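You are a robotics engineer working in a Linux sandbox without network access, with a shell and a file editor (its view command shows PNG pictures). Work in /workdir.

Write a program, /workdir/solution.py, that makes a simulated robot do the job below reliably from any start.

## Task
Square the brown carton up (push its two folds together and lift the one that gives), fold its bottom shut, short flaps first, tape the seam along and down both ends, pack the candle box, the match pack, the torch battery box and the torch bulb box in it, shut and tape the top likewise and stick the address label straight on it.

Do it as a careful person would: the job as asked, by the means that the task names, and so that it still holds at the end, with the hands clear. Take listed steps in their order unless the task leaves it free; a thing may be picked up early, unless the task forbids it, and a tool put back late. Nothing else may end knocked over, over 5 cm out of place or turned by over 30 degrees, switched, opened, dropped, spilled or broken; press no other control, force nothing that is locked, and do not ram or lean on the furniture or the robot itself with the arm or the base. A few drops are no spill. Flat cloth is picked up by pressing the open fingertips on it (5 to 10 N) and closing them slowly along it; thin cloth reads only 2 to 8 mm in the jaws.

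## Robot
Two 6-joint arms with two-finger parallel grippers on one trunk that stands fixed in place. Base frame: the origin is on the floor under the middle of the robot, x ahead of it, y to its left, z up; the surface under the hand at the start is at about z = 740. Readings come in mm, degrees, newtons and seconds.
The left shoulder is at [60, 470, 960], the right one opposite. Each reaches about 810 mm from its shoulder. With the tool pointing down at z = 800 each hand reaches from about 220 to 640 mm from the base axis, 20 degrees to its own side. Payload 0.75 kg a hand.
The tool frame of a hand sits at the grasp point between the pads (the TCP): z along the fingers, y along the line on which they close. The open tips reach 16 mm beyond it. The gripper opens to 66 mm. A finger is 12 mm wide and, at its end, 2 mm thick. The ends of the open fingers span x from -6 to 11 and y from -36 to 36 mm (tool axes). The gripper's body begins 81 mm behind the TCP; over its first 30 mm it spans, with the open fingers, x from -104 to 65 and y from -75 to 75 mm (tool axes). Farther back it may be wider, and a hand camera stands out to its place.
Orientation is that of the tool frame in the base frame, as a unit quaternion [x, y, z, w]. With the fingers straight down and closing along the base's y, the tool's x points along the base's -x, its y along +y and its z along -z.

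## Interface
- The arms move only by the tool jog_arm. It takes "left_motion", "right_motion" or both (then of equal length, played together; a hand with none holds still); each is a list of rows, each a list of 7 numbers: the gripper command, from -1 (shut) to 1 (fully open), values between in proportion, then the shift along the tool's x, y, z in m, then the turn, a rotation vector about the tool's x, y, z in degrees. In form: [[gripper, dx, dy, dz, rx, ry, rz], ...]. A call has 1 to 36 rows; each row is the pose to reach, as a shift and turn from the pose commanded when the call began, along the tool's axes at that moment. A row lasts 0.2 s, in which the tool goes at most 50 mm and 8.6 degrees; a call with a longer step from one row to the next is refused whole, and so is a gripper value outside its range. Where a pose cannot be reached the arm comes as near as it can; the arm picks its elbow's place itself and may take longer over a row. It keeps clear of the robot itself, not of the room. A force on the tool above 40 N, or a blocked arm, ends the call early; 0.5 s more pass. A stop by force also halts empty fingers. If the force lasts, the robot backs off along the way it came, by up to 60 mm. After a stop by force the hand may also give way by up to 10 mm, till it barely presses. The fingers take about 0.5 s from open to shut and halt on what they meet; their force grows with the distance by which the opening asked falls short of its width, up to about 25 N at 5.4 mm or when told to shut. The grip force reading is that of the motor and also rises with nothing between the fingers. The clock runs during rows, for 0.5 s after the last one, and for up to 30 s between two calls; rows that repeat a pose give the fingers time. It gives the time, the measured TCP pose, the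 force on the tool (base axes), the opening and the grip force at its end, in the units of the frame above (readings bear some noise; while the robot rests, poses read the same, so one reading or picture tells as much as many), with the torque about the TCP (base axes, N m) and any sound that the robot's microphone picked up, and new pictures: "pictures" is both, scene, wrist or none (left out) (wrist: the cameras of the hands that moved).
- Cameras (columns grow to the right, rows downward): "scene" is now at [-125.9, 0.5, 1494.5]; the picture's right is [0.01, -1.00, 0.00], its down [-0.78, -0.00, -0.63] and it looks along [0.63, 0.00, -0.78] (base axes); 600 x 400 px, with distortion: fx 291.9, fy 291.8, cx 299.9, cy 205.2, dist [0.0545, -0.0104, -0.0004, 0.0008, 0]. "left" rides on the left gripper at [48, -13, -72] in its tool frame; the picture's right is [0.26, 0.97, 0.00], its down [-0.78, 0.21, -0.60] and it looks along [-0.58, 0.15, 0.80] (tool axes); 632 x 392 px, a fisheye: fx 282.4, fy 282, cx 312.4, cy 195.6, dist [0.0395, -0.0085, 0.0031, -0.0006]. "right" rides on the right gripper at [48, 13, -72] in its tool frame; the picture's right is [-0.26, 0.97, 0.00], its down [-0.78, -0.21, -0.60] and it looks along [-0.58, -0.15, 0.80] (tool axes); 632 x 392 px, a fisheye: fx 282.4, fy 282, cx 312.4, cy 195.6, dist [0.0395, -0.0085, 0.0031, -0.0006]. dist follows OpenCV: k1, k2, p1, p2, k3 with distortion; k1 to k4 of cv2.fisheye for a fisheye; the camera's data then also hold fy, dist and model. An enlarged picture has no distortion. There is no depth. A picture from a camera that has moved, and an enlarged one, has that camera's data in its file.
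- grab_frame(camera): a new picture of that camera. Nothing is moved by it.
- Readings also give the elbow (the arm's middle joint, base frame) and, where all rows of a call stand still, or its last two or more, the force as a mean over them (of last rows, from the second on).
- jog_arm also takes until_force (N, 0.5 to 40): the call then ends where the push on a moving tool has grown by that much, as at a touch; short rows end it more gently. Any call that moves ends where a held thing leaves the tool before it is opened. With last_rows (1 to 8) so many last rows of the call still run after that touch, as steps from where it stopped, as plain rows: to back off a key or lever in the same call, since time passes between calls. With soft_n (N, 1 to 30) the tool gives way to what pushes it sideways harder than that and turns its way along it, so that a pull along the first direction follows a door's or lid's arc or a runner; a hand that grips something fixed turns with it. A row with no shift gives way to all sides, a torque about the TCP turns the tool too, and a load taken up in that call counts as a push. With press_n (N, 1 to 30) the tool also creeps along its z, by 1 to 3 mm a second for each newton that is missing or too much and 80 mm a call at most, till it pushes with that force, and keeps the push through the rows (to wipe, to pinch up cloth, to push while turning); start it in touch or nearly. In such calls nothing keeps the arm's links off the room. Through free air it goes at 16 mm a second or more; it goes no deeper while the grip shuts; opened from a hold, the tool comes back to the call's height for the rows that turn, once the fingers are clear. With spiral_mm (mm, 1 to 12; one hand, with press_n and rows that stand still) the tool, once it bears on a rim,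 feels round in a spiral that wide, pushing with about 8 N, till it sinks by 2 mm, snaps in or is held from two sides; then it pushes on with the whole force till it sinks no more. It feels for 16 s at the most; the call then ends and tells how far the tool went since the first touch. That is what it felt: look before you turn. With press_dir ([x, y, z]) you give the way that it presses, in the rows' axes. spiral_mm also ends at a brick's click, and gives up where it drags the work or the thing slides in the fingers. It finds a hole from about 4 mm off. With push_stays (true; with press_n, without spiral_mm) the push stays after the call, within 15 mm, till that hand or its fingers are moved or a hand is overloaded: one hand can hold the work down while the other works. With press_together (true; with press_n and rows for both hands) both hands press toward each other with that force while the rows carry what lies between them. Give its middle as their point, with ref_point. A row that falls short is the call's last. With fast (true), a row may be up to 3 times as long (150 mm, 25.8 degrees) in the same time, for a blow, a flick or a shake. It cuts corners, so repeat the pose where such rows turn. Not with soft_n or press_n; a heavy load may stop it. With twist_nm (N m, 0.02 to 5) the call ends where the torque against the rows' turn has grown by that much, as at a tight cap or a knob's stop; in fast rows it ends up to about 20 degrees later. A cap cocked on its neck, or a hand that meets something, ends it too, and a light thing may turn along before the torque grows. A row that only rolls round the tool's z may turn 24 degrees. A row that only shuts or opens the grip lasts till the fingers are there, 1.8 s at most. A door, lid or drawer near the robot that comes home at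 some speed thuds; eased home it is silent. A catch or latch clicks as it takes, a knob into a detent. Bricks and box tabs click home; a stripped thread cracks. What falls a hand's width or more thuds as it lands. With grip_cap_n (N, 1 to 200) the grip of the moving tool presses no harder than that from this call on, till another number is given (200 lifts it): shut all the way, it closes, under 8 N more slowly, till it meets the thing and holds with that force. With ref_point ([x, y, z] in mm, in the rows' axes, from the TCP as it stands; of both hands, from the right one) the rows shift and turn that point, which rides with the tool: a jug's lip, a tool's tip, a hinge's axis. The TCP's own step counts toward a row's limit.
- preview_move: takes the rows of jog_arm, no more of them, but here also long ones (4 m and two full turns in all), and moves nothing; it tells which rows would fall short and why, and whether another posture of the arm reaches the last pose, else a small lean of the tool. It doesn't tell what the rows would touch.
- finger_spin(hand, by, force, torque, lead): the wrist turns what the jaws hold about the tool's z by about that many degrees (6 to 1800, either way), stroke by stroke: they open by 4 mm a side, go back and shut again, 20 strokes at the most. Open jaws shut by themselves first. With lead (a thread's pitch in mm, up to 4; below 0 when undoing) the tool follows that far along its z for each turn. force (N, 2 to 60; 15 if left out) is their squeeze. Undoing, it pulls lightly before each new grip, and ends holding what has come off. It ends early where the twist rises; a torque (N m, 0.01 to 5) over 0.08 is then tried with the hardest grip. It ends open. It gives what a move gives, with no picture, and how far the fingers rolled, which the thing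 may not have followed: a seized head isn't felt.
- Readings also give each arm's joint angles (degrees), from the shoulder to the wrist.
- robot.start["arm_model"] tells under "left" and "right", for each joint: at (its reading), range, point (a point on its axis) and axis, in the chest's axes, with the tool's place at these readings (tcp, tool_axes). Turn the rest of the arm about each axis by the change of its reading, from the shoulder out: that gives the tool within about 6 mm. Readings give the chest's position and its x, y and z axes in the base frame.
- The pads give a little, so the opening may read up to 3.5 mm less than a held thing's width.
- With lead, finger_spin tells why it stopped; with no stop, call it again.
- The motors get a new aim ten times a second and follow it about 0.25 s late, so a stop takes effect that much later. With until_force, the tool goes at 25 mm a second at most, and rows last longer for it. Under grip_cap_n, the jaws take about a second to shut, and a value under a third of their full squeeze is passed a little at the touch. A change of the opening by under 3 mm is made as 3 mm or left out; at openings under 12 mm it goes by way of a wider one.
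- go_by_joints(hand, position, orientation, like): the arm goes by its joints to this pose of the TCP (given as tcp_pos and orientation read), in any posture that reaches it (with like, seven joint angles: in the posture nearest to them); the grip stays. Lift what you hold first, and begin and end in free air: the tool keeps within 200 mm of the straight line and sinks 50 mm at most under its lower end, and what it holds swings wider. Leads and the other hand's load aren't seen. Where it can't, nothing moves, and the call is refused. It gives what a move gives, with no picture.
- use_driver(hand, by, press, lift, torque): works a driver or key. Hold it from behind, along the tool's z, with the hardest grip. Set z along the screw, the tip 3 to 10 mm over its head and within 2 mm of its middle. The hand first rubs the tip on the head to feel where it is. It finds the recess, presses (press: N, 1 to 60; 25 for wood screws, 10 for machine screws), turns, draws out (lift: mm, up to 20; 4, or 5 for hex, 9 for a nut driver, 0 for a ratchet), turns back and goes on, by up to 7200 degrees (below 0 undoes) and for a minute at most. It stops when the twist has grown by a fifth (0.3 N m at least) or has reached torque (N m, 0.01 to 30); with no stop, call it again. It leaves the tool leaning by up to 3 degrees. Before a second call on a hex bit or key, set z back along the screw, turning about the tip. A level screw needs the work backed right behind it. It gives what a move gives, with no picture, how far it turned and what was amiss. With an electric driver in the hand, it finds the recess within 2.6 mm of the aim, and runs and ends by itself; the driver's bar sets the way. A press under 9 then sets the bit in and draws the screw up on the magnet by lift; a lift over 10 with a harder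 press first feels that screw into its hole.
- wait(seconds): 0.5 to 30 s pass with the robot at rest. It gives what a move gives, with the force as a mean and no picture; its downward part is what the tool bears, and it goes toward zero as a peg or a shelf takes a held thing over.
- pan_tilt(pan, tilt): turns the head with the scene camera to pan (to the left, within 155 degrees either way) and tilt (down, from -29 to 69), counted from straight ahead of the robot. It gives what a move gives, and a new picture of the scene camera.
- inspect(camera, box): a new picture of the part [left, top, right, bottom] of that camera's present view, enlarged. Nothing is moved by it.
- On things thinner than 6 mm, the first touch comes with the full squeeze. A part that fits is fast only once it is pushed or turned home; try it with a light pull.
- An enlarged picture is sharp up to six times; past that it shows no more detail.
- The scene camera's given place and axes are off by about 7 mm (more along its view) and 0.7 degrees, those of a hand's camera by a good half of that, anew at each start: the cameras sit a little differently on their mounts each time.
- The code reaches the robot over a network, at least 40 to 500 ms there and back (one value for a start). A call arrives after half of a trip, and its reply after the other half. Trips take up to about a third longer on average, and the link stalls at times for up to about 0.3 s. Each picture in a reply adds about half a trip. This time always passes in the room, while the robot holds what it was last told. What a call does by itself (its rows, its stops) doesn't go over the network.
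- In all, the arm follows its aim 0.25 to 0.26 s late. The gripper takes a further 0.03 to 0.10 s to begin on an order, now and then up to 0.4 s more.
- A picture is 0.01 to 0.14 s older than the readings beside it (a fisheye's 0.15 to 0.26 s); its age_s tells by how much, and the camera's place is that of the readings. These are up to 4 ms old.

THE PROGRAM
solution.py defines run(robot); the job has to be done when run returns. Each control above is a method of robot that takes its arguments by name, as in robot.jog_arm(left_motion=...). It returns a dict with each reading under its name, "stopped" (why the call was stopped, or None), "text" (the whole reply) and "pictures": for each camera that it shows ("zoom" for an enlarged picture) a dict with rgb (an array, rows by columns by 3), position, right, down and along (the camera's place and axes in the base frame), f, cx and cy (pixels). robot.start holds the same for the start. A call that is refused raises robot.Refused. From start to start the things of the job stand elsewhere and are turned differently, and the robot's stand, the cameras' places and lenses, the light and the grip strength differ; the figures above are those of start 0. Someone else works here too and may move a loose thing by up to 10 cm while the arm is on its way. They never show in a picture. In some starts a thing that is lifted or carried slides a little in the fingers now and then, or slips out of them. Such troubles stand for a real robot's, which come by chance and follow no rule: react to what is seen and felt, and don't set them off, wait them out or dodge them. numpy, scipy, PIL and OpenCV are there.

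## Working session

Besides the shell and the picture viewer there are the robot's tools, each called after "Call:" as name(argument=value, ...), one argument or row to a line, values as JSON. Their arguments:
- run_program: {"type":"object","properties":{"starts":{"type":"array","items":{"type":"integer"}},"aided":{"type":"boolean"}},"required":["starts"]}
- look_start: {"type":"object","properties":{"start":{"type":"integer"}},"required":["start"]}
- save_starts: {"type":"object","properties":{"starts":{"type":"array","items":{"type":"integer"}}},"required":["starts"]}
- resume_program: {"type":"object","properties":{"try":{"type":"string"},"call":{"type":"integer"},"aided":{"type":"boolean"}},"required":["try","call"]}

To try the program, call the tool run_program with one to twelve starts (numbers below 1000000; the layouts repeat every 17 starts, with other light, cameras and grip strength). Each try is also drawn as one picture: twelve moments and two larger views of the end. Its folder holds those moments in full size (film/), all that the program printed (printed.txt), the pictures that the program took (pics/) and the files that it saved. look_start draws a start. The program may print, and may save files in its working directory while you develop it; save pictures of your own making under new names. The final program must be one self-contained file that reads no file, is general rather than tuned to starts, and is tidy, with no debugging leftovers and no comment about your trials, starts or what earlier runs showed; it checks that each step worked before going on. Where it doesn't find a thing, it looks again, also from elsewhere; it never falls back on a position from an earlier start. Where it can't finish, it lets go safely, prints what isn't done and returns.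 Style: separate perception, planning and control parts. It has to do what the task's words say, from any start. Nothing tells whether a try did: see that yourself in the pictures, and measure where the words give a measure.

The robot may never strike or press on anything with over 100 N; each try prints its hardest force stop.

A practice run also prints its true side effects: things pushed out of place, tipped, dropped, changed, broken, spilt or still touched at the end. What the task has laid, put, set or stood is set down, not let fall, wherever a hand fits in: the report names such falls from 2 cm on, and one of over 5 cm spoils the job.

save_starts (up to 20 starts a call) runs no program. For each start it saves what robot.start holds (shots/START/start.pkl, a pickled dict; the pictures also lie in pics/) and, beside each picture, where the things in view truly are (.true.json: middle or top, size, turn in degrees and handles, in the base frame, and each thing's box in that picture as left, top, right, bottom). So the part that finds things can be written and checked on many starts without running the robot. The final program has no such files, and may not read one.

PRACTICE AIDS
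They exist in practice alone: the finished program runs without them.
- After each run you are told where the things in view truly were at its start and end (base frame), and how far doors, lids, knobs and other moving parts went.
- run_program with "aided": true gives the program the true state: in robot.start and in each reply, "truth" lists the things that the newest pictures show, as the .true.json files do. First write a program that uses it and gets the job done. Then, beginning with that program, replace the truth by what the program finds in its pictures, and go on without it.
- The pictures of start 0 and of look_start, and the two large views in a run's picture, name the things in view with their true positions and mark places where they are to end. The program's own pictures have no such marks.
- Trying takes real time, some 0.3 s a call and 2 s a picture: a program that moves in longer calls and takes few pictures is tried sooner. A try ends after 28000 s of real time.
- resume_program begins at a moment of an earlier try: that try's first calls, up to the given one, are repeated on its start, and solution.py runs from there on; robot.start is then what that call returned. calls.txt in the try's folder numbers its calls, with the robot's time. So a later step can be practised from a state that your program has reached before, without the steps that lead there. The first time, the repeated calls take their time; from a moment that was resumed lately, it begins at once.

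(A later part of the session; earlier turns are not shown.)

```bash
cd /workdir; cat src/45_tape.py src/50_gun.py src/55_flip.py; cat dev/common.py; cat b.sh v.sh k.py
```

```text
ROLLER = 12.        # radius of the tape gun's roller
HALF_SEAM = 118.    # from the middle of the closed carton to the outside of an end wall
TAPE_FORCE = 5.5    # N on the roller


class Taping:
    """Runs the gun in the right hand up the far end wall, along the seam and down the near end wall.

    The roller's place is (s, z): along the seam and above the top. The gun's slope is how far it
    leans, with its handle behind the roller (positive) or ahead of it."""

    def __init__(self, control, top, way, grasp):
        self.control, self.arm = control, control.right
        self.top, self.way, self.grasp = top, way, grasp
        self.offset = -grasp[1].T @ grasp[0]
        self.across, self.aside = np.cross(way, Z), 0.

    def pose(self, s, z, slope):
        nose = sin(slope) * self.way - cos(slope) * Z
        blade = -sin(slope) * Z - cos(slope) * self.way
        G = np.column_stack([nose, blade, np.cross(nose, blade)])
        return self.top + s * self.way + z * Z + self.aside * self.across + G @ self.grasp[0], G @ self.grasp[1]

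    def place(self):
        d = self.arm.point(self.offset) - self.top
        return d @ self.way, d[2]

    def roll(self, s, z, slope, towards, force=TAPE_FORCE):
        """Moves the roller to a place while it pushes; returns where it got to."""
        self.arm.push = force * towards, self.offset
        cut = self.control.move({self.arm: [self.pose(s, z, slope)]}, speed=4, turn=2.5, free=False)
        log('   roll %.0f %.0f %.0f' % (s, z, slope), '-> %.1f %.1f y %.1f' % (*self.place(), (self.arm.point(self.offset) - self.top) @ np.cross(self.way, Z)), ii(self.arm.force), 'w %.1f' % self.arm.width)
        if cut:
            raise Failed(f'the tape gun was stopped: {cut}')
        self.aside -= .5 * (self.arm.point(self.offset) - self.top) @ self.across
        return self.place()

    def up_far_wall(self, slope=40):
        wall = -HALF_SEAM - ROLLER
        self.control.reach({self.arm: [self.pose(wall - 45, 0, slope), self.pose(wall - 30, -62, slope)]}, speed=12, turn=4)
        self.control.reach({self.arm: [self.pose(wall - 20, -62, slope)]}, speed=5)
        if not self.control.creep(self.arm, self.way, 40, self.offset):
            raise Failed('the roller did not meet the far wall')
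        self.wall = self.place()[0]
        for height in (-62, -58, -44, -30, -16):
            s, z = self.roll(self.wall, height, slope, self.way)
            if s > self.wall + 16:
                raise Failed('the carton gave way to the roller')
        pressed, height = s, -10
        while s < pressed + 7:
            height += 3
            s, z = self.roll(self.wall, height, slope, self.way)
            if height > 30:
                raise Failed('the roller did not get over the top edge')
        self.arm.goal = self.pose(s, z, slope)
        self.level = self.roll(s + 5, z - 3, slope, -Z, 2)[1]
        for slope, force in ((30, 3), (18, 4), (6, 5)):
            self.level = self.roll(s + 7, self.level, slope, -Z, force)[1]

    def along_top(self, end, start_slope, end_slope):
        start = self.place()[0]
        count = int((end - start) / 20) + 1
        for k in np.arange(1, count + 1) / count:
            slope = start_slope + (end_slope - start_slope) * k
            _, z = self.roll(start + (end - start) * k, self.level, slope, -Z)
            if abs(z - self.level) > 12:
                raise Failed('the roller left the top')
            self.level = z

    def down_near_wall(self, slope=-70):
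        s, z = self.place()
        self.aside = 0.
        clear = HALF_SEAM + ROLLER + 18
        self.control.move({self.arm: [self.pose(s + 8, z + 18, -10), self.pose(clear - 10, z + 22, -45),
                                      self.pose(clear + 5, z + 10, slope)]}, speed=10, turn=4)
        self.control.reach({self.arm: [self.pose(clear + 5, z - 20, slope)]}, speed=8)
        if not self.control.creep(self.arm, -self.way, 45, self.offset):
            raise Failed('the roller did not meet the near wall')
        wall = self.place()[0]
        for depth in (20, 24, 40, 56, 72):
            s, z = self.roll(wall, self.level - depth, slope, -self.way)
            if s < wall - 20:
                raise Failed('the carton gave way to the roller')
        return wall, z


GRASP_ON_GUN = vec(-180, 32, -3)                # from the roller, in the gun's axes
ROLLER_ON_GUN = vec(141.5, -50.5, 0)            # from the gun's middle
GUN_HELD = GRASP_ON_GUN, tilt(0, 48, 180)       # the gun settles in the jaws until its handle meets the palm


def gun_grasp(gun, lean=28):
    G = rot(Z, gun.yaw)
    return gun.at(0, 0, 29) + G @ (ROLLER_ON_GUN + GRASP_ON_GUN), G @ tilt(0, lean, 180)


def lay_gun(control, gun):
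    arm, pose = control.right, gun_grasp(gun)
    control.move({arm: arm.swing(shifted(gun_grasp(gun, 40), Z * 230))}, speed=20, turn=5)
    control.reach({arm: [shifted(gun_grasp(gun, 40), Z * 70)]}, speed=15)
    control.move({arm: [shifted(gun_grasp(gun, 36), Z * 30), shifted(pose, Z * 3)]}, speed=5, turn=2, free=False, pause=2)
    control.grip(arm, .6)
    control.move({arm: [shifted(arm.pose, Z * 60), shifted(pose, Z * 200)]}, speed=15)

def rolled(frame, angle, length, clearance=0):
    """Middle and axes of a tube of this length that is rolled away from the robot over its long edges."""
    height = HALF_WIDE * abs(sin(angle)) + length / 2 * abs(cos(angle)) + clearance
    return frame.at(0, 0, height), rot(Z, frame.yaw) @ rot(X, -angle)


def quarter_turn(start, end, first, length):
    return [rolled(start.towards(end, k), first + 90 * k, length, 8 if k < 1 else 2) for k in np.linspace(0, 1, 10)[1:]]


def stand_up(control, lying, length, place):
    """Pinches the upper near flap of the lying carton and rolls it up onto its far end. Keeps hold."""
    arm = control.right

    def hand(body, dip, back=0):
        R = body[1] @ rot(X, -dip)
        return body[0] + body[1] @ vec(0, 1 - HALF_WIDE, 32 - length / 2) - back * R[:, 2], R

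    body = rolled(lying, 90, length)
    control.move({arm: [(*pose, .6) for pose in arm.swing(shifted(hand(body, 16, 70), Z * 80))]}, turn=8)
    control.reach({arm: [hand(body, 16, 70)]})
    control.move({arm: [hand(body, 16)]}, speed=10, free=False, pause=1)
    if not control.pinch(arm):
        raise Failed('the flap of the lying carton was missed')
    path = quarter_turn(lying, place, 90, length)
    control.move({arm: [hand(body, dip) for body, dip in zip(path, np.linspace(14, 0, 9))]}, speed=12, turn=5, free=False)


def lay_over(control, carton, lying):
    """Pinches the right end of the front flap that the carton stands on and rolls it onto its back."""
    arm, length = control.right, BOTTOM_UP + 2

    def hand(body, s=97, back=0, slant=40):
        R = body[1] @ tilt(180, 90 - slant)
        return body[0] + body[1] @ vec(s, 1 - HALF_WIDE, 30 - length / 2) - back * R[:, 2], R

    body = rolled(carton, 0, length)
    control.move({arm: [(*pose, 0.) for pose in arm.swing(shifted(hand(body, 150, 15), Z * 110))]}, turn=8)
    control.reach({arm: [hand(body, 150, 15)]}, speed=15)
    control.move({arm: [hand(body, 140), hand(body)]}, speed=5, free=False, pause=1)
    if not control.pinch(arm):
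        raise Failed('the end of the front flap was missed')
    left = control.left
    left.rest(); control.move({left: [shifted(left.pose, Z * 50), shifted(left.pose, vec(0, 250, 120))]})
    path = quarter_turn(carton, lying, 0, length)
    control.move({arm: [hand(body) for body in path]}, speed=12, turn=5, free=False)
    control.grip(arm, .3)
    control.move({arm: [hand(path[-1], 110, 45, 20), shifted(hand(path[-1], 110, 45, 20), Z * 90)]}, speed=15, turn=8)


# ---- development aids
import pickle, base64
np.set_printoptions(precision=1, suppress=True, linewidth=200)
def ii(v): return '(' + ','.join('%d' % round(x) for x in v) + ')'
class Counted:
    def __init__(s, robot, n): s.r = robot; s.n = n; s.start = robot.start; s.Refused = robot.Refused; s.truth = {}; s.scene = None; s.note(robot.start)
    def note(s, r):
        s.reply = r
        if r.get('truth'): s.truth = {t['name'].replace('brown carton ', ''): t for t in r['truth']}
    def __getattr__(s, name):
        def f(**k):
            r = getattr(s.r, name)(**k); s.note(r)
            s.n += 1
            if r.get('stopped') or 'short by' in r['text']: log('  !#%d' % s.n, str(r.get('stopped'))[:110], [l[:140] for l in r['text'].split('\n') if 'short by' in l])
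            if r.get('sound'): log('  SOUND #%d' % s.n, r['sound'])
            if 'pan_tilt' == name: s.scene = r['pictures']['scene']
            return r
        return f
LOG = open('log.txt', 'w')
def log(*a, **k): print(*a, **k, file=LOG, flush=True)
def begin(robot, make):
    global RB
    if STATE is None:
        RB = Counted(robot, CALL0); return make(RB)
    n, job = pickle.loads(base64.b64decode(STATE)); RB = Counted(robot, n)
    return restore(job)
def restore(d):
    if isinstance(d, tuple) and len(d) == 3 and d[0] == 'OBJ':
        if d[2] is None: return MADE[d[1][1]]
        o = object.__new__(globals()[d[1][0]]); MADE[d[1][1]] = o; o.__dict__.update({k: restore(v) for k, v in d[2].items()}); return o
    if isinstance(d, str) and d == 'ROBOT': return RB
    if isinstance(d, dict): return {k: restore(v) for k, v in d.items()}
    if isinstance(d, list): return [restore(v) for v in d]
    return d
MADE = {}
def flat(o, seen):
    if isinstance(o, Counted): return 'ROBOT'
    if type(o).__name__ in globals() and hasattr(o, '__dict__') and not callable(o):
        key = (type(o).__name__, id(o))
        if key in seen: return ('OBJ', key, None)
        seen.add(key); return ('OBJ', key, {k: flat(v, seen) for k, v in o.__dict__.items()})
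    if isinstance(o, dict): return {k: flat(v, seen) for k, v in o.items()}
    if isinstance(o, list): return [flat(v, seen) for v in o]
    return o
def mark(tag, job):
    pickle.dump((RB.n, flat(job, set())), open('state_%s.pkl' % tag, 'wb')); log('== %s @%d' % (tag, RB.n))
def tline():
    o = []
    for n, t in sorted(RB.truth.items()):
        if 'moves' in t:
            if t['now'] != 0: o.append('%s=%d' % (''.join(x[0] for x in n.split()), t['now']))
        elif n == 'brown carton' or 'gun' in n: o.append('%s %s y%d t%s' % (n.split()[-1], ii(t['centre']), t.get('yaw'), t.get('tilt')))
    return '; '.join(o)
def peek(p, half=55, tag=''):
    if RB.scene is None: RB.scene = RB.grab_frame(camera='scene')['pictures']['scene']
    c = RB.scene; d = np.array(p, float) - c['position']
    u = c['cx'] + c['f'] * (d @ c['right']) / (d @ c['along']); v = c['cy'] + c['f'] * (d @ c['down']) / (d @ c['along'])
    u = min(max(u, half * 1.5), 600 - half * 1.5); v = min(max(v, half), 400 - half)
    RB.inspect(camera='scene', box=[int(x) for x in (u - half * 1.5, v - half, u + half * 1.5, v + half)]); log('   [%s]' % tag, tline())
def arms(tag, *a):
    log('#%d %s' % (RB.n, tag), ' | '.join('%s p%s e%s F%s w%.1f' % (x.side[0], ii(x.pose[0]), ii(x.error()), ii(x.force), x.width) for x in a))
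def guarded(f):
    def run(robot):
        try: f(robot)
        except Exception:
            import traceback; log(traceback.format_exc()[-700:])
    return run
def side_look(c, target, at, az):
    d = unit(target - at); lean = 90 + np.degrees(np.arcsin(d[2])) - 17
    R = tilt(azimuth(d) + az, lean); return at - R @ vec(48, -13, -72), R
def wpeek(side, p, half=50):
    a = getattr(CTL, side); R = a.pose[1]; sg = 1 if side == 'left' else -1
    o = a.pose[0] + R @ vec(48, -13 * sg, -72); r = R @ vec(.26 * sg, .97, 0); dn = R @ vec(-.78, .21 * sg, -.6); al = R @ vec(-.58, .15 * sg, .8)
    d = unit(p - o); th = np.arccos(d @ al); k = 282 * th / np.sin(th); u = 312 + k * (d @ r); v = 196 + k * (d @ dn)
    u = min(max(u, half * 1.5), 632 - half * 1.5); v = min(max(v, half), 392 - half)
    RB.inspect(camera=side, box=[int(x) for x in (u - half * 1.5, v - half, u + half * 1.5, v + half)])
def tcarton():
    t = RB.truth['brown carton']; return t
def tframe():
    RB.grab_frame(camera='scene'); t = RB.truth['brown carton']; i = RB.truth.get('inside')
    return Frame(vec(*t['centre']) + 82 * heading(t['yaw'] + 90), t['yaw'])
def tnow():
    RB.grab_frame(camera='scene'); t = RB.truth['brown carton']; i = RB.truth.get('inside', {}); return '%s y%d t%d in %s' % (ii(t['centre']), t['yaw'], t['tilt'], ii(i.get('top', [0])))
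#!/bin/bash
# b.sh NAME [CALL0 | RUN TAG]
cd /workdir; cat src/*.py dev/common.py > solution.py
if [ -n "$3" ]; then python3 - "$2" "$3" >> solution.py <<'P'
import sys,glob,base64,pickle
f=glob.glob('runs/%s*/state_%s.pkl'%(sys.argv[1],sys.argv[2]))[0]; d=open(f,'rb').read()
print('STATE=%r'%base64.b64encode(d)); print(f.split('/')[1],pickle.loads(d)[0],file=sys.stderr)
P
else echo "STATE=None; CALL0=${2:-0}" >> solution.py; fi
cat dev/$1.py >> solution.py; python3 -m py_compile solution.py
#!/bin/bash
# v.sh COLS SCALE K : log + montage of the last K pictures of the last run
cd /workdir; d=$(ls -d runs/* | tail -1); cut -c1-${W:-190} $d/log.txt | tail -${N:-60}
[ -n "$1" ] && python3 mont.py last $1 $2 $(ls $d/pics | grep png | sort -n | tail -$3 | cut -d_ -f1 | sed 's/^0*\(.\)/\1/' | uniq)
import glob
for f in sorted(glob.glob('/workdir/src/*.py')): exec(open(f).read())
np.set_printoptions(precision=1, suppress=True, linewidth=200)
def ok(side,pose,flip=False):
    q=postures(side,pose)[flip]; d=np.linalg.norm(pose[0]-HAND*pose[1][:,2]-SHOULDER[side])
    return round(min(margin(q),(598-d))), q.round().astype(int)
```

```bash
cd /workdir; for f in dev/a1.py dev/a2.py dev/a3.py dev/c1.py ex/lib.py; do echo "#### $f"; cat $f; done
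```

```text
#### dev/a1.py
@guarded
def run(robot):
    c=begin(robot,Control); L,R=c.left,c.right; R.grip=-1; L.grip=.5
    m=vec(357,-247,924); t=heading(141); e2=heading(51)
    c.call('pan_tilt',pan=-27,tilt=45)
    T=Taping(c,m,t,(vec(-180,32,-3),rot(X,0)@tilt(0,48,180)))
    c.jump(R,T.pose(-190,50,10))
    L.rest(); c.press(L,-Z,16,push_stays=True)
    T.up_far_wall(); peek(m-t*100,45); mark('over',[c,T])
    T.along_top(-25,6,0); peek(m)
    L.rest(); c.move({L:[shifted(L.pose,Z*50+t*20)]}); RL=tilt(-88,70); pl=by_tip(m+e2*52-t*5,RL)
    c.move({L:[p+(-1,) for p in L.swing(shifted(pl,vec(-5,130,50)))]})
    T.along_top(95,0,-10); peek(m)
    c.reach({L:[shifted(pl,Z*45),shifted(pl,Z*20)]}); c.press(L,-Z,16,12,push_stays=True); arms('hold',L); peek(m); mark('held',[c,T])
    s,z=T.down_near_wall(); peek(m+t*100,45); mark('down',[c,T])
    for al in (-42,-35,-28): s,_=T.roll(s,z,al,-t,3); peek(m+t*100,45)
    T.roll(s+45,z,-35,t,0); peek(m+t*100,45)
    L.rest(); c.move({L:[shifted(L.pose,Z*50),shifted(L.pose,vec(0,200,90))]})
    c.move({R:[T.pose(s+55,80,-30),T.pose(100,90,-10),T.pose(-120,90,0)]},speed=15,turn=4); peek(m+t*60,50); mark('end',[c,T])
#### dev/a2.py
@guarded
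def run(robot):
    c,T=begin(robot,Control); L,R=c.left,c.right; m=T.top; t=T.way
    s,z=127,-62
    for al in (-58,-48,-40): T.roll(s,z,al,-t,4)
    T.aside=0
    c.move({R:[T.pose(s+40,z,-50),T.pose(s+40,50,-50)]},speed=10)
    L.rest(); c.move({L:[shifted(L.pose,Z*50),shifted(L.pose,vec(0,200,90))]})
    c.move({R:[T.pose(100,90,-20),T.pose(-150,110,0)]},speed=15,turn=4); peek(m+t*60,50)
    lay_gun(c,Frame((442,-627),-6)); peek(vec(442,-627,770),50); mark('laid',[c])
    K=Frame((356,-247),-39)
    side={L:-1,R:1}
    def P(a,gap,tt,h): 
        Rr=tilt(K.yaw+(0 if a is L else 180),45,0)
        return (*by_tip(K.at(side[a]*(119+gap),tt,h),Rr,(-6,0,16)),-1)
    for a in (L,R): log(margin(postures(a.side,P(a,20,-20,88))[0]),postures(a.side,P(a,20,-20,88))[0],a.q)
    for a in (L,R): c.move({a:[p+(-1,) for p in a.swing(P(a,50,-20,260))]})
    c.reach({a:[P(a,40,-20,150),P(a,18,-20,88)] for a in (L,R)},speed=15); peek(m-Z*60,75); mark('near',[c,K])
    c.move({a:[P(a,0,-20,88)] for a in (L,R)},speed=5,free=False)
    for a in (L,R): a.push=(-side[a]*8*K.e1,(-6,0,16))
    c.move({a:[P(a,-3,-20,88)] for a in (L,R)},speed=5,free=False,pause=2); arms('squeeze',L,R); peek(m-Z*60,75)
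    for tt,h in ((20,100),(50,120),(60,135),(60,160)):
        c.move({a:[P(a,-3,tt,h)] for a in (L,R)},speed=6,free=False,pause=2); arms('lift',L,R); peek(m-Z*60,75)
    c.call('wait',seconds=2); peek(m-Z*60,75); mark('hang',[c,K])
#### dev/a3.py
def tup():
    RB.grab_frame(camera='scene'); t = RB.truth['inside']; return Frame(t['top'], wrap(t['yaw']+39,180)-39)
@guarded
def run(robot):
    global CTL
    c,=begin(robot,Control); L,R=c.left,c.right; CTL=c
    K=tframe()
    RL=tilt(-88,70); pl=by_tip(K.at(-5,40,184),RL)
    c.move({L:[p+(-1,) for p in L.swing(shifted(pl,Z*70))]}); c.reach({L:[shifted(pl,Z*25)]}); c.press(L,-Z,22,14,push_stays=True)
    LY=Frame((360,-175),-75); P=Frame((350,-150),-39)
    lay_over(c,K,LY); log(tnow())
    stand_up(c,Frame(LY.at(-20,0),-75),184,P); peek(P.at(0,0,100),75); log(tnow())
    c.grip(R,0); c.shift(R,Z*70); mark('upright',[c])
    K=tup(); log(K.centre,K.yaw); flare(c,K); peek(P.at(0,0,100),70); log(tnow()); mark('flared',[c])
#### dev/c1.py
def oblocks():
    T=RB.truth; f=T['address label']; F=Frame(f['centre'],f['yaw'])
    return Block(Frame(F.at(0,14),F.yaw),(122,146,76)),{k:Block(Frame(T[k]['centre'],T[k]['yaw']),BOXES[k]) for k in BOXES}
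def opick(c,arm,g,box,name):
    p=g.taking(box)
    c.move({arm:[x+(1,) for x in arm.swing(shifted(p,Z*130))]},turn=8); c.reach({arm:[shifted(p,Z*60)]}); RB.grab_frame(camera=arm.side)
    c.reach({arm:[p]},speed=12); RB.grab_frame(camera=arm.side); rec(arm,name,'open'); c.grip(arm,-1,7,grip_cap_n=14); arms('grip '+name,arm); RB.grab_frame(camera=arm.side); rec(arm,name,'shut')
    c.shift(arm,Z*150)
D=[]
def rec(arm,name,tag):
    t=RB.truth.get(name)
    if t: D.append(dict(side=arm.side,pose=arm.pose,q=arm.q,t=t,tag=tag,w=arm.width)); pickle.dump(D,open('cal.pkl','wb'))
@guarded
def run(robot):
    c=begin(robot,Control); L,R=c.left,c.right; rng=np.random.default_rng(1)
    RB.grab_frame(camera='scene'); fd,B=oblocks()
    for arm,name in ((R,'torch bulb box'),(L,'match pack')):
        oth=[fd]+[B[j] for j in B if j!=name]
        if arm is R:
            g,pl=plan_transfer('left',B[name],relay_places((0,-10,10)),oth) if all(B[j].gap(WORK_ZONE[1])>-25 for j in B if j!=name) and not plan_transfer('right',B[name],[B[name].frame],oth) else (None,None)
            if g:
                opick(c,L,g,B[name],name); B[name]=Block(pl,B[name].size); p=g.holding(B[name])
                c.move({L:L.swing(shifted(p,Z*120))}); c.reach({L:[shifted(p,Z*4)]}); c.grip(L,1); c.move({L:[shifted(p,Z*120),shifted(p,vec(0,200,200))]})
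            else: c.move({L:[shifted(L.pose,vec(0,250,0))]})
        g,pl=plan_transfer(arm.side,B[name],[B[name].frame],oth); opick(c,arm,g,B[name],name)
        n=0
        while n<26:
            p=vec(rng.uniform(260,500),rng.uniform(-330,-60) if arm is R else rng.uniform(-200,150),rng.uniform(860,1000))
            Rr=tilt(rng.uniform(0,141) if arm is R else rng.uniform(-100,-20),rng.choice([0,10,25,45,65]),rng.choice([0,0,0,90,-90]))
            q=postures(arm.side,(p,Rr))[0]
            if freedom(arm.side,(p,Rr))<5 or q[4]<20 or clearance(arm.side,(p,Rr),[fd])<30 or abs(q[3])>110: continue
            n+=1; c.move({arm:arm.swing((p,Rr))},speed=45,turn=8); RB.grab_frame(camera=arm.side); rec(arm,name,'air')
        if arm is R: c.move({R:R.swing((vec(380,-480,1000),tilt(0,0)))},speed=45,turn=8)
#### ex/lib.py
import numpy as np, pickle, json
from scipy.spatial.transform import Rotation as Rot, Slerp
np.set_printoptions(precision=1,suppress=True,linewidth=200)
A=lambda *a: np.array(a,float)
def unit(v):
    v=np.array(v,float); return v/np.linalg.norm(v)
def rot(ax,deg): return Rot.from_rotvec(unit(ax)*np.radians(deg)).as_matrix()
def Rz(d): return rot([0,0,1],d)
def Ry(d): return rot([0,1,0],d)
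def Rx(d): return rot([1,0,0],d)
DOWN=np.diag([-1.,1,-1])
def frame(z,y):
    z=unit(z); y=np.array(y,float); y=unit(y-z*(y@z)); return np.column_stack([np.cross(y,z),y,z])
def ang(R): return np.degrees(np.linalg.norm(Rot.from_matrix(R).as_rotvec()))
def rv(R): return Rot.from_matrix(R).as_rotvec(degrees=True)
def ii(v): return '('+','.join('%d'%round(x) for x in v)+')'
class Bot:
    def __init__(s,robot):
        s.r=robot; s.last=robot.start; s.cmd={}; s.g={}; s.n=0
        for h in ('left','right'):
            s.cmd[h]=s.pose(h); w=s.last[h+'_width']; s.g[h]=1. if w>63 else -1.
    def pose(s,h):
        return np.array(s.last[h+'_tcp_pos'],float),Rot.from_quat(s.last[h+'_orientation']).as_matrix()
    def upd(s,r):
        s.n+=1
        if 'left_tcp_pos' in r or 'right_tcp_pos' in r: s.last={**s.last,**r}
        return r
    def rep(s,tag,hs=('left','right')):
        r=s.last; o='#%d %s t=%.1f'%(s.n,tag,r['time'])
        for h in hs:
            p,R=s.pose(h); c,C=s.cmd[h]
            o+=' | %s p%s dp%s dR%s F%s w%.1f'%(h[0].upper(),ii(p),ii(p-c),ii(rv(R@C.T)),ii(r[h+'_force']),r[h+'_width'])
        if r.get('stopped'): o+=' STOP '+str(r['stopped'])[:130]
        if r.get('sound'): o+='\n   SOUND '+str(r['sound'])
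        print(o)
    def q(s,h): return np.array(s.last[h+'_joint angles'],float)[[0,1,3,4,5,6]]
    def gof(s,h,p,R,flip=False):
        q=ik(h,p,R,flip); return s.goj(h,p,R,[float(x) for x in np.insert(q,2,0)])
    def sync(s,h): s.cmd[h]=s.pose(h)
    def goj(s,h,p,R,like=None):
        kw={'like':like} if like is not None else {}
        r=s.upd(s.r.go_by_joints(hand=h,position=[float(x) for x in p],orientation=[float(x) for x in Rot.from_matrix(R).as_quat()],**kw))
        s.cmd[h]=(np.array(p,float),R); return r
    def path(s,paths,v=30,w=7,hold=0,**kw):
        """paths: hand -> list of (p,R,g) (None keeps); all hands the same count"""
        hs=list(paths); rows={h:[] for h in hs}; cur={h:(*s.cmd[h],s.g[h]) for h in hs}
        for k in range(len(paths[hs[0]])):
            nx={}; n=1
            for h in hs:
                wp=tuple(paths[h][k])+(None,)*3
                nx[h]=tuple(c if x is None else x for c,x in zip(cur[h],wp))
                n=max(n,int(np.ceil(np.linalg.norm(nx[h][0]-cur[h][0])/v-1e-6)),int(np.ceil(ang(cur[h][1].T@nx[h][1])/w-1e-6)))
            for h in hs:
                d=rv(cur[h][1].T@nx[h][1])
                for i in range(1,n+1):
                    rows[h].append((cur[h][0]+(np.array(nx[h][0])-cur[h][0])*i/n,cur[h][1]@Rot.from_rotvec(d*i/n,degrees=True).as_matrix(),nx[h][2]))
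                cur[h]=(np.array(nx[h][0],float),nx[h][1],nx[h][2])
        for h in hs: rows[h]+=[rows[h][-1]]*hold
        for h in hs:
            m,k,q=follow(h,s.q(h),rows[h])
            if m<0: print('WARN margin',h,round(m),k,len(rows[h]),q)
        N=len(rows[hs[0]]); pics=kw.pop('pictures','none')
        for a in range(0,N,36):
            arg={}; start=dict(s.cmd)
            for h in hs:
                p0,R0=s.cmd[h]
                arg[h+'_motion']=[[float(g)]+[float(x) for x in R0.T@(p-p0)/1000]+[float(x) for x in rv(R0.T@R)] for p,R,g in rows[h][a:a+36]]
            r=s.upd(s.r.jog_arm(**arg,pictures=pics if a+36>=N else 'none',**kw))
            for h in hs:
                p,R,g=rows[h][a:a+36][-1]; s.cmd[h]=(p,R); s.g[h]=g
            if 'short' in r['text']: print('SHORT',[l for l in r['text'].split('\n') if 'short' in l])
            if r['stopped'] or 'short' in r['text']:
                for h in hs:
                    if 'on the row' in str(r['stopped']):
                        P=np.array([start[h][0]]+[x[0] for x in rows[h][a:a+36]]); k=min(int(r['stopped'].split('row ')[1].split()[0].strip(':')),len(P)-1)
                        m=s.pose(h)[0]; d=P[k]-P[k-1]; t=(m-P[k-1])@d/max(d@d,1e-9)
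                        s.cmd[h]=(P[k-1]+d*t,rows[h][a+k-1][1])
                    else: s.sync(h)
                break
        return r
    def go(s,h,p=None,R=None,g=None,**kw): return s.path({h:[(p,R,g)]},**kw)
    def by(s,h,d,R=None,g=None,**kw): return s.path({h:[(s.cmd[h][0]+np.array(d,float),R,g)]},**kw)
    def grip(s,h,g,**kw): return s.path({h:[(None,None,g)]},**kw)
    def grab(s,c): return s.upd(s.r.grab_frame(camera=c))
    def zoom(s,c,box): return s.upd(s.r.inspect(camera=c,box=[int(x) for x in box]))
    def zoom_at(s,p,half=60,pic=None):
        c=pic or s.scene; d=np.array(p,float)-c['position']
        u=c['cx']+c['f']*(d@c['right'])/(d@c['along']); v=c['cy']+c['f']*(d@c['down'])/(d@c['along'])
        u=min(max(u,half*1.5),600-half*1.5); v=min(max(v,half),400-half)
        return s.zoom('scene',[u-half*1.5,v-half,u+half*1.5,v+half])
    def head(s,pan,tilt):
        r=s.upd(s.r.pan_tilt(pan=pan,tilt=tilt)); s.scene=r['pictures']['scene']; return r
def truth(r,short=True):
    T={t['name']:t for t in (r.get('truth') or [])}
    o=[]
    for n in sorted(T):
        t=T[n]
        if 'moves' in t:
            w=n.replace('brown carton ','').split()
            if t['now']!=0: o.append('%s=%d'%(''.join(x[0] for x in w),t['now']))
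        elif not short or n=='brown carton' or 'gun' in n: o.append('%s %s y%d t%s'%(n.split()[-1],[int(x) for x in t.get('centre',t.get('top'))],t.get('yaw'),t.get('tilt')))
    print('   TRUTH','; '.join(o)); return T
CAM={'left':(A(48,-13,-72),A(.26,.97,0),A(-.58,.15,.8)),'right':(A(48,13,-72),A(-.26,.97,0),A(-.58,-.15,.8))}
def cam_pose(h,at,look,right):
    """tool pose that puts the hand camera at `at` looking along `look`"""
    o,r,a=CAM[h]; a=unit(a); r=unit(r-a*(r@a)); M=np.column_stack([r,np.cross(a,r),a])
    a2=unit(look); r2=np.array(right,float); r2=unit(r2-a2*(r2@a2)); R=np.column_stack([r2,np.cross(a2,r2),a2])@M.T
    return np.array(at,float)-R@o,R
SH={'left':A(60,470,960),'right':A(60,-470,960)}
LO=A(-175,-104,2,-175,-105,-175); HI=A(175,70,178,175,126,175)
def ik(h,p,R,flip=False):
    U=np.hypot(59.5,300); F=300.; a0=np.arctan2(59.5,300)
    d=np.array(p)-199.7*R[:,2]-SH[h]; q1=np.arctan2(d[1],d[0]); r=np.hypot(d[0],d[1])
    c=(r*r+d[2]**2-U*U-F*F)/(2*U*F)
    if abs(c)>1: return None
    de=np.arccos(c); q2=np.arctan2(r,d[2])-np.arctan2(F*np.sin(de),U+F*np.cos(de))-a0; q4=de+a0
    W=(Rz(np.degrees(q1))@Ry(np.degrees(q2+q4))).T@R
    q6=np.arccos(np.clip(W[2,2],-1,1)); q5=np.arctan2(W[1,2],W[0,2]); q7=np.arctan2(W[2,1],-W[2,0])
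    q=np.degrees([q1,q2,q4,q5,q6,q7])
    if flip: q[3]+=180; q[4]*=-1; q[5]+=180
    q=(q+180)%360-180
    if h=='left': q[[0,3,5]]*=-1
    return q
def margin(h,p,R):
    q=ik(h,p,R)
    return -99 if q is None else min((q-LO).min(),(HI-q).min(),q[2]-22)
def tilt(az,t,roll=0):
    """tool pointing down, leaning so that it points toward azimuth az by t degrees; closing line level for roll 0"""
    return Rz(az)@Ry(-t)@DOWN@Rz(roll)
def tip(p,R,o=(2.5,0,16)): return np.array(p,float)-R@np.array(o,float)
Z=A(0,0,1)
def gunG(trav,phi,n=A(0,0,-1)):
    """gun axes for travel direction trav on a surface with inward normal n, contact angle phi"""
    t=unit(trav); c,s=np.cos(np.radians(phi)),np.sin(np.radians(phi))
    u=c*n+s*t; v=s*n-c*t
    return np.column_stack([u,v,np.cross(u,v)])
GT=36.; GREL=(A(-179,32,-3),tilt(0,GT))
def gun2tool(ro,G): return np.array(ro,float)+G@GREL[0],G@GREL[1]
def pick_gun(b,c,yaw):
    G=Rz(yaw); ro=np.array(c,float)+G@A(141.5,-50.5,0); p,R=gun2tool(ro,G)
    b.path({'right':[(p+Z*150,R,0.5),(p+Z*40,R,0.5)]},hold=2)
    e=b.pose('right')[0]-b.cmd['right'][0]
    b.go('right',p-e,R,v=10,hold=2); b.rep('at',['right'])
    b.grip('right',-1); b.rep('grip',['right'])
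    b.by('right',Z*120,v=10,hold=3); b.rep('lift',['right'])
GREL=(A(-180,32,-3),tilt(0,28,180))
GHOLD=(A(-180,32,-3),tilt(0,53,180))
def gun_hold(ro,G): return np.array(ro,float)+G@GHOLD[0],G@GHOLD[1]
def pdir(b,h,d): return [float(x) for x in b.cmd[h][1].T@unit(d)]
def touch(b,h,d=-Z,f=4,n=10,**kw):
    r=b.by(h,Z*0,hold=n,press_n=f,press_dir=pdir(b,h,d),**kw); b.sync(h); return r

def follow(h,q,rows):
    worst=(999,0,q)
    for k,r in enumerate(rows):
        c=[ik(h,r[0],r[1],f) for f in (False,True)]
        if c[0] is None: return -99,k,None
        c=[q+(x-q+180)%360-180 for x in c]; q=min(c,key=lambda x:abs(x-q).sum())
        m=min((q-LO).min(),(HI-q).min(),q[2]-22)
        if m<worst[0]: worst=(m,k,q)
    return worst
def carton(T):
    """frame of the tube from the true flap pivots: centre, long axis, bottom direction"""
    return {n.replace('brown carton ',''):t for n,t in T.items() if n.startswith('brown carton ')}
def tube(T):
    """middle of the walls, long axis e1, axis toward the bottom flaps, from the true flap pivots"""
    C=carton(T); P=lambda n:A(*C[n]['pivot'])
    for n,t in C.items():
        if 'pivot' in t and 'flap' in n: print('    ',''.join(w[0] for w in n.split()),ii(t['pivot']),t['axis'],t['now'])
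def best(b,h,opts):
    """opts: list of waypoint lists; goes by joints to the start of the one with most margin"""
    sc=[]
    for i,w in enumerate(opts):
        for f in (False,True):
            q=ik(h,*w[0][:2],f)
            if q is not None: sc.append((min(follow(h,q,w)[0],15)-abs(q-b.q(h))[3:].max()/100,i,f))
    m,i,f=max(sc); print('best',h,round(m),i,f); b.gof(h,*opts[i][0][:2],f); return opts[i]
def track(b,paths,lim=16,step=1,rep=None,**kw):
    """follow waypoints, feeding the read error of each piece into the next"""
    hs=list(paths); n=len(paths[hs[0]])
    for a in range(0,n,step):
        off={h:np.clip(b.cmd[h][0]-b.pose(h)[0],-lim,lim) for h in hs}
        r=b.path({h:[(w[0]+off[h],)+tuple(w[1:]) for w in paths[h][a:a+step]] for h in hs},**kw)
        if rep is not None:
            print('   err',[ii(b.pose(h)[0]-paths[h][min(a+step,n)-1][0]) for h in hs],[ii(b.last[h+'_force']) for h in hs],r['stopped'] or '',end=''); rep()
        if r['stopped']: return r
    return r
def arc(hinge,out,th,r,off):
    t=np.radians(th); return hinge+r*(Z*np.cos(t)-out*np.sin(t))+off*(out*np.cos(t)+Z*np.sin(t))
def box(T):
    """middle of the hinge plane of the standing tube and its axes"""
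    t=T['brown carton']; e1=Rz(t['yaw'])[:,0]; e2=Rz(t['yaw'])[:,1]
    return A(*t['centre'][:2],t['centre'][2]+47)+e2*80,t['yaw'],e1,e2
def fk(h,q):
    q=np.array(q,float)
    if h=='left': q[[0,3,5]]*=-1
    U=np.hypot(59.5,300); a0=np.degrees(np.arctan2(59.5,300))
    W=Rz(q[0]); F=W@Ry(q[1]+q[2]); R=F@Rz(q[3])@Ry(q[4])@Rz(q[5])
    return SH[h]+W@Ry(q[1]+a0)@A(0,0,U)+F[:,2]*300+R[:,2]*199.7,R
def jway(b,h,p,R,g=None,flip=False,q0=None,n=12):
    """waypoints along a straight line of the TCP with the wrist joints interpolated"""
    q0=b.q(h) if q0 is None else q0; q1=ik(h,p,R,flip); p0=fk(h,q0)[0]
    return [(p0+(np.array(p)-p0)*k,fk(h,q0+(q1-q0)*k)[1],g) for k in np.linspace(0,1,n+1)[1:]]
```

```bash
cd /workdir; for f in ex/e4.py ex/overbend.py ex/e9.py ex/e10.py ex/e12.py ex/e13.py ex/e15.py; do echo "#### $f"; cat $f; done
```

```text
#### ex/e4.py
def run(robot):
    b=Bot(robot)
    b.head(-25,50)
    c=A(330,-265,740); yaw=-90; e1=Rz(yaw)[:,0]
    m=c+e1*80+Z*30
    b.path({'right':[(m+Z*100,DOWN,1),(m+Z*5,DOWN,1)]},hold=2); touch(b,'right',f=5)
    b.by('right',A(70,15,0),v=8,press_n=5,press_dir=pdir(b,'right',-Z)); b.rep('drag',['right']); b.sync('right'); b.by('right',Z*60)
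    T=truth(b.zoom_at(c+e1*80,70)); c=A(*T['brown carton']['centre'][:2],740); yaw=T['brown carton']['yaw']; e1=Rz(yaw)[:,0]
    RL=tilt(yaw,47); RR=lambda t: tilt(yaw+180,t,90); LOW=(0,-33,16)
    pl=tip(c-e1*128+Z*2,RL); pr=tip(c+e1*288+Z*3,RR(25),LOW)
    b.path({'left':[(pl+Z*150,RL,1),(pl+Z*22,RL,1)],'right':[(pr+Z*100,RR(25),1),(pr+Z*12,RR(25),1)]},hold=2); b.rep('above')
    r=touch(b,'left',f=3); touch(b,'right',f=2); b.rep('down')
    pl=b.cmd['left'][0]; pr=b.cmd['right'][0]
    b.go('right',pr-e1*45+Z*2,v=5); b.rep('push')
    b.by('right',Z*20-e1*20,v=5); b.rep('lift'); T=truth(b.zoom_at(c+e1*80,70))
    for k in range(6):
        if T['brown carton left wall']['now']>8: break
        b.by('right',-e1*10+Z*4,v=3); b.rep('push'); T=truth(b.zoom_at(c+e1*80,70))
    else: return
    c=A(*T['brown carton']['centre'][:2],740)
    C=lambda t: c+e1*(115+160*np.cos(np.radians(t)))+Z*(160*np.sin(np.radians(t)))
    for t,k,d in ((45,35,4),(60,45,6),(70,45,8),(80,45,10)):
        b.go('right',tip(C(t)-Z*d,RR(k),LOW),RR(k),v=8); b.rep('arc%d'%t); T=truth(b.zoom_at(c+e1*80+Z*70,60))
#### ex/overbend.py
def run(robot):
    b=Bot(robot); e1=A(0,-1,0); c=A(318,-243,740)
    RR=lambda t: tilt(90,t,90); LOW=(0,-33,16)
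    b.cmd['right']=(A(322,-382,931),RR(45))
    b.head(-25,52); look=lambda: truth(b.zoom_at(c+e1*30+Z*70,66))
    robot.wait(seconds=30); robot.wait(seconds=30); look()
    W=lambda t,r: c+e1*(115+r*np.cos(np.radians(t)))+Z*(r*np.sin(np.radians(t)))
    b.path({'right':[(tip(W(t,160),RR(45),LOW),RR(45),None) for t in (60,45,30)]+[(tip(W(27,220),RR(45),LOW),RR(45),None)]},v=10); b.rep('back'); T=look()
    c=A(*T['brown carton']['centre'][:2],742); t0=T['brown carton left wall']['now']
    RB=tilt(-90,35); BAR=(13,0,-8)
    bar=lambda t,r=162: (tip(W(t,r),RB,BAR),RB,1)
    p=bar(t0)[0]
    print(ik('right',p,RB))
    b.path({'right':[(p+e1*25+Z*110,tilt(90,0,90),1),(p+e1*25+Z*90,RB,1),(p+e1*18,RB,1)]},v=15); b.rep('near'); look()
    b.path({'right':[bar(t0,156)]+[bar(t,156) for t in (40,50,60)]},v=6); b.rep('60'); look()
    def arc(t1,t2,f):
        tm=np.radians((t1+t2)/2); d=-(e1*np.cos(tm)+Z*np.sin(tm))
        b.by('right',W(t2,160)-W(t1,160),v=4,hold=3,press_n=f,press_dir=pdir(b,'right',d)); b.rep('arc%d'%t2); b.sync('right'); return look()
    T=arc(60,78,6); t=T['brown carton left wall']['now']
    T=arc(t,88,10)
    touch(b,'right',f=12,n=4,push_stays=True); b.rep('press')
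    pl=b.pose('left')[0]; b.sync('left')
    b.path({'left':[(pl-e1*20+Z*30,None,None),(pl-e1*200+Z*200,None,None)]},v=15); b.rep('left off'); T=look()
    t=T['brown carton left wall']['now']
    if t<60: return
    T=arc(t,108,10)
    c=A(*T['brown carton']['centre'][:2],742); t=T['brown carton left wall']['now']
    if t<95: return
    p0=b.cmd['right'][0]-W(t,160)
    for ths in ((120,130),(138,145)):
        b.path({'right':[(p0+W(t,158),None,None) for t in ths]},v=6); b.rep('arc %d'%ths[-1],['right']); look()
    b.path({'right':[(p0+W(t,r),None,None) for t,r in ((130,162),(110,168),(90,175),(75,230))]},v=10); b.rep('off'); look()
    robot.wait(seconds=20); look()
#### ex/e9.py
def arc(hinge,out,th,r,off):
    t=np.radians(th); return hinge+r*(Z*np.cos(t)-out*np.sin(t))+off*(out*np.cos(t)+Z*np.sin(t))
def run(robot):
    b=Bot(robot); m=A(376,-200,918); yaw=-38; e1=Rz(yaw)[:,0]; e2=Rz(yaw)[:,1]
    b.head(-22,48); look=lambda p=m: truth(b.zoom_at(p,62))
    hb=A(423,-134,922); hinge=hb-e1*113-e2*24-Z*4
    R=tilt(yaw,50,180); P=lambda t,r=70,o=5:(tip(arc(hinge,-e1,t,r,o)+Z*0,R),R,-1)
    b.path({'left':[P(0,70,40),P(0,70,15)]},v=15,hold=1); b.rep('near',['left']); b.grab('left'); look()
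    for t in (0,8,16,24,32,40,50):
        b.path({'left':[P(t)]},v=4,hold=1); b.rep('fold%d'%t,['left']); look()
    b.grab('left')
    b.path({'left':[P(20),P(0,70,30)]},v=8); b.rep('off'); look()
#### ex/e10.py
def run(robot):
    b=Bot(robot); m=A(376,-200,918); yaw=-38; e1=Rz(yaw)[:,0]; e2=Rz(yaw)[:,1]
    b.head(-22,48); look=lambda p=m: truth(b.zoom_at(p,62))
    hb=A(423,-134,922); hinge=hb-e1*113-Z*4
    def P(t,r=68,o=5):
        R=tilt(yaw,50-max(0,t-70)*0.5,180); s=np.interp(t,(40,80),(24,78))
        return tip(arc(hinge-e2*s,-e1,t,r,o)+Z*10,R),R,-1
    track(b,{'left':[P(10),P(40),P(60),P(80),P(100,62),P(120,58),P(135,55)]},v=8,rep=look)
    track(b,{'left':[P(90,50,10),P(60,50,70)]},v=15,rep=look)
    R=tilt(yaw,70,180); p=tip(hinge-e2*78-e1*6-Z*10,R)
    track(b,{'left':[(p-e1*30+Z*70,R,1),(p-e1*20,R,1),(p,R,1)]},v=15,rep=look)
    b.grip('right',0.2,hold=2); b.by('right',-b.cmd['right'][1][:,2]*70); T=look(); tube(T)
    hinge=A(*carton(T)['right bottom flap']['pivot']); opts=[]
    for roll in (0,180):
        def P(t,r=68,o=5):
            R=tilt(yaw+180,30-max(0,t-70)*0.2,roll); return tip(arc(hinge,e1,t,r,o)+Z*3,R),R,-1
        opts.append([P(0,110,40),P(0,68,30),P(0),P(20),P(40),P(60),P(80),P(100,62),P(120,58),P(135,55),P(90,50,10),P(60,50,70)])
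    W=best(b,'right',opts)
    track(b,{'right':W[1:]},v=8,rep=look)
    b.by('left',-e1*30+Z*30); tube(look())
#### ex/e12.py
def run(robot):
    b=Bot(robot); m=A(352,-219,918); h='right'; H=('left','right')
    b.head(-25,48); look=lambda p=m: truth(b.zoom_at(p,62))
    b.path({'left':[(b.cmd['left'][0]+Z*50,None,None),(b.cmd['left'][0]+A(-30,150,80),None,None)],h:[(b.cmd[h][0]+Z*50,None,None),(b.cmd[h][0]+Z*55,None,1)]})
    for sg in (1,-1):
        m,yaw,e1,e2=box(look()); R=tilt(yaw+90,25,0)
        def P(z,w):
            return tip(m+e1*sg*(119+(4 if w>30 else 0)-w/2)+e2*28+Z*z,R),R,w/33-1
        b.path({h:jway(b,h,*P(110,66))},v=20,w=8)
        track(b,{h:[P(50,66),P(0,66),P(-30,66),P(-30,40),P(-30,26),P(-30,17)]},v=8,rep=look,hold=1)
        track(b,{h:[P(-30,60),P(110,66)]},v=15); look()
#### ex/e13.py
def run(robot):
    global GHOLD
    b=Bot(robot); m=A(356,-249,922); h='right'
    g={'centre':(442,-627,769),'yaw':-6}
    G=Rz(g['yaw']); ro=A(*g['centre'])+G@A(141.5,-50.5,0); p,R=gun2tool(ro,G)
    b.by(h,A(0,-60,20)); b.path({h:jway(b,h,p+Z*200,R,0.5)},w=8)
    track(b,{h:[(p+Z*60,R,0.5),(p+Z*25,R,0.5),(p,R,0.5)]},v=15,hold=1); b.rep('at',[h])
    b.grip(h,-1); b.rep('grip',[h]); b.by(h,Z*150,v=10,hold=3); b.rep('lift',[h]); truth(b.grab('scene'))
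    GHOLD=(A(-180,32,-3),tilt(0,48,180))
    t=Rz(141)[:,0]; ro=m-t*190+Z*40
    b.by(h,Z*120)
    b.path({h:jway(b,h,*gun_hold(ro,gunG(t,0)))},v=20,w=5,hold=2); b.rep('hang',[h])
    b.head(-30,42); look=lambda p=m: truth(b.zoom_at(p,62)); look()
    track(b,{h:[gun_hold(m-t*140+Z*45,gunG(t,0)),gun_hold(m-t*100+Z*28,gunG(t,0))]},v=10,rep=look)
    r=touch(b,h,f=4,n=8); b.rep('press'); print(r['text'].split('\n')[0][:300],r['text'].split('\n')[-1][:300]); look(m-t*80)
    b.by(h,t*50,v=4,hold=2,press_n=4,press_dir=pdir(b,h,-Z)); b.rep('pull'); b.sync(h); look(m-t*80)
    b.by(h,Z*40+t*10,v=5); b.rep('up'); truth(b.zoom_at(m-t*80,34))
#### ex/e15.py
def run(robot):
    global GHOLD
    b=Bot(robot); m=A(336,-218,918); H=('left','right')
    b.head(-25,48); look=lambda p=m: truth(b.zoom_at(p,62))
    sg={'left':-1,'right':1}
    m,yaw,e1,e2=box(look()); m=m+Z*4; RL=tilt(yaw-20,52,0)
    def Q(h,t,r,o=6):
        R=RL if h=='left' else tilt(yaw+90,35,-90); out=-e2*sg[h]
        s=-35+(np.interp(t,(40,85),(0,40)) if h=='right' else 0)
        return tip(arc(m+out*82+e1*s,out,t,r,o)+Z*(8 if h=='left' else 2),R),R,-1
    print(tilt(yaw+90,35,-90)[:,0]@e1)
    b.path({'right':jway(b,'right',*Q('right',0,125,50))},v=20,w=8)
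    b.path({'left':jway(b,'left',*Q('left',0,125,50))},v=20,w=8)
    track(b,{h:[Q(h,*a) for a in ((0,68,45),(-8,68),(10,68),(25,66),(40,62),(55,58),(70,55),(85,52),(98,52))] for h in H},v=8,rep=look,lim=16)
    b.path({h:[(None,None,None)] for h in H},hold=8,press_n=5,press_dir=[0,0,1]); b.rep('press'); [b.sync(h) for h in H]; look()
    h='left'; p=b.cmd[h][0]; y=RL[:,1]*np.sign(RL[:,1]@e2); Rr=rot(np.cross(y,Z),-8)@RL
    b.path({h:[(p-y*25+Z*0,Rr,0.5)]},v=5,hold=3); b.rep('open',[h]); look(); b.grab(h)
    b.by(h,-Z*4,R=RL); touch(b,h,f=8,n=8,push_stays=True); b.rep('hold',[h]); look(); b.grab(h)
    b.by('right',Z*80-e2*40); look()
```

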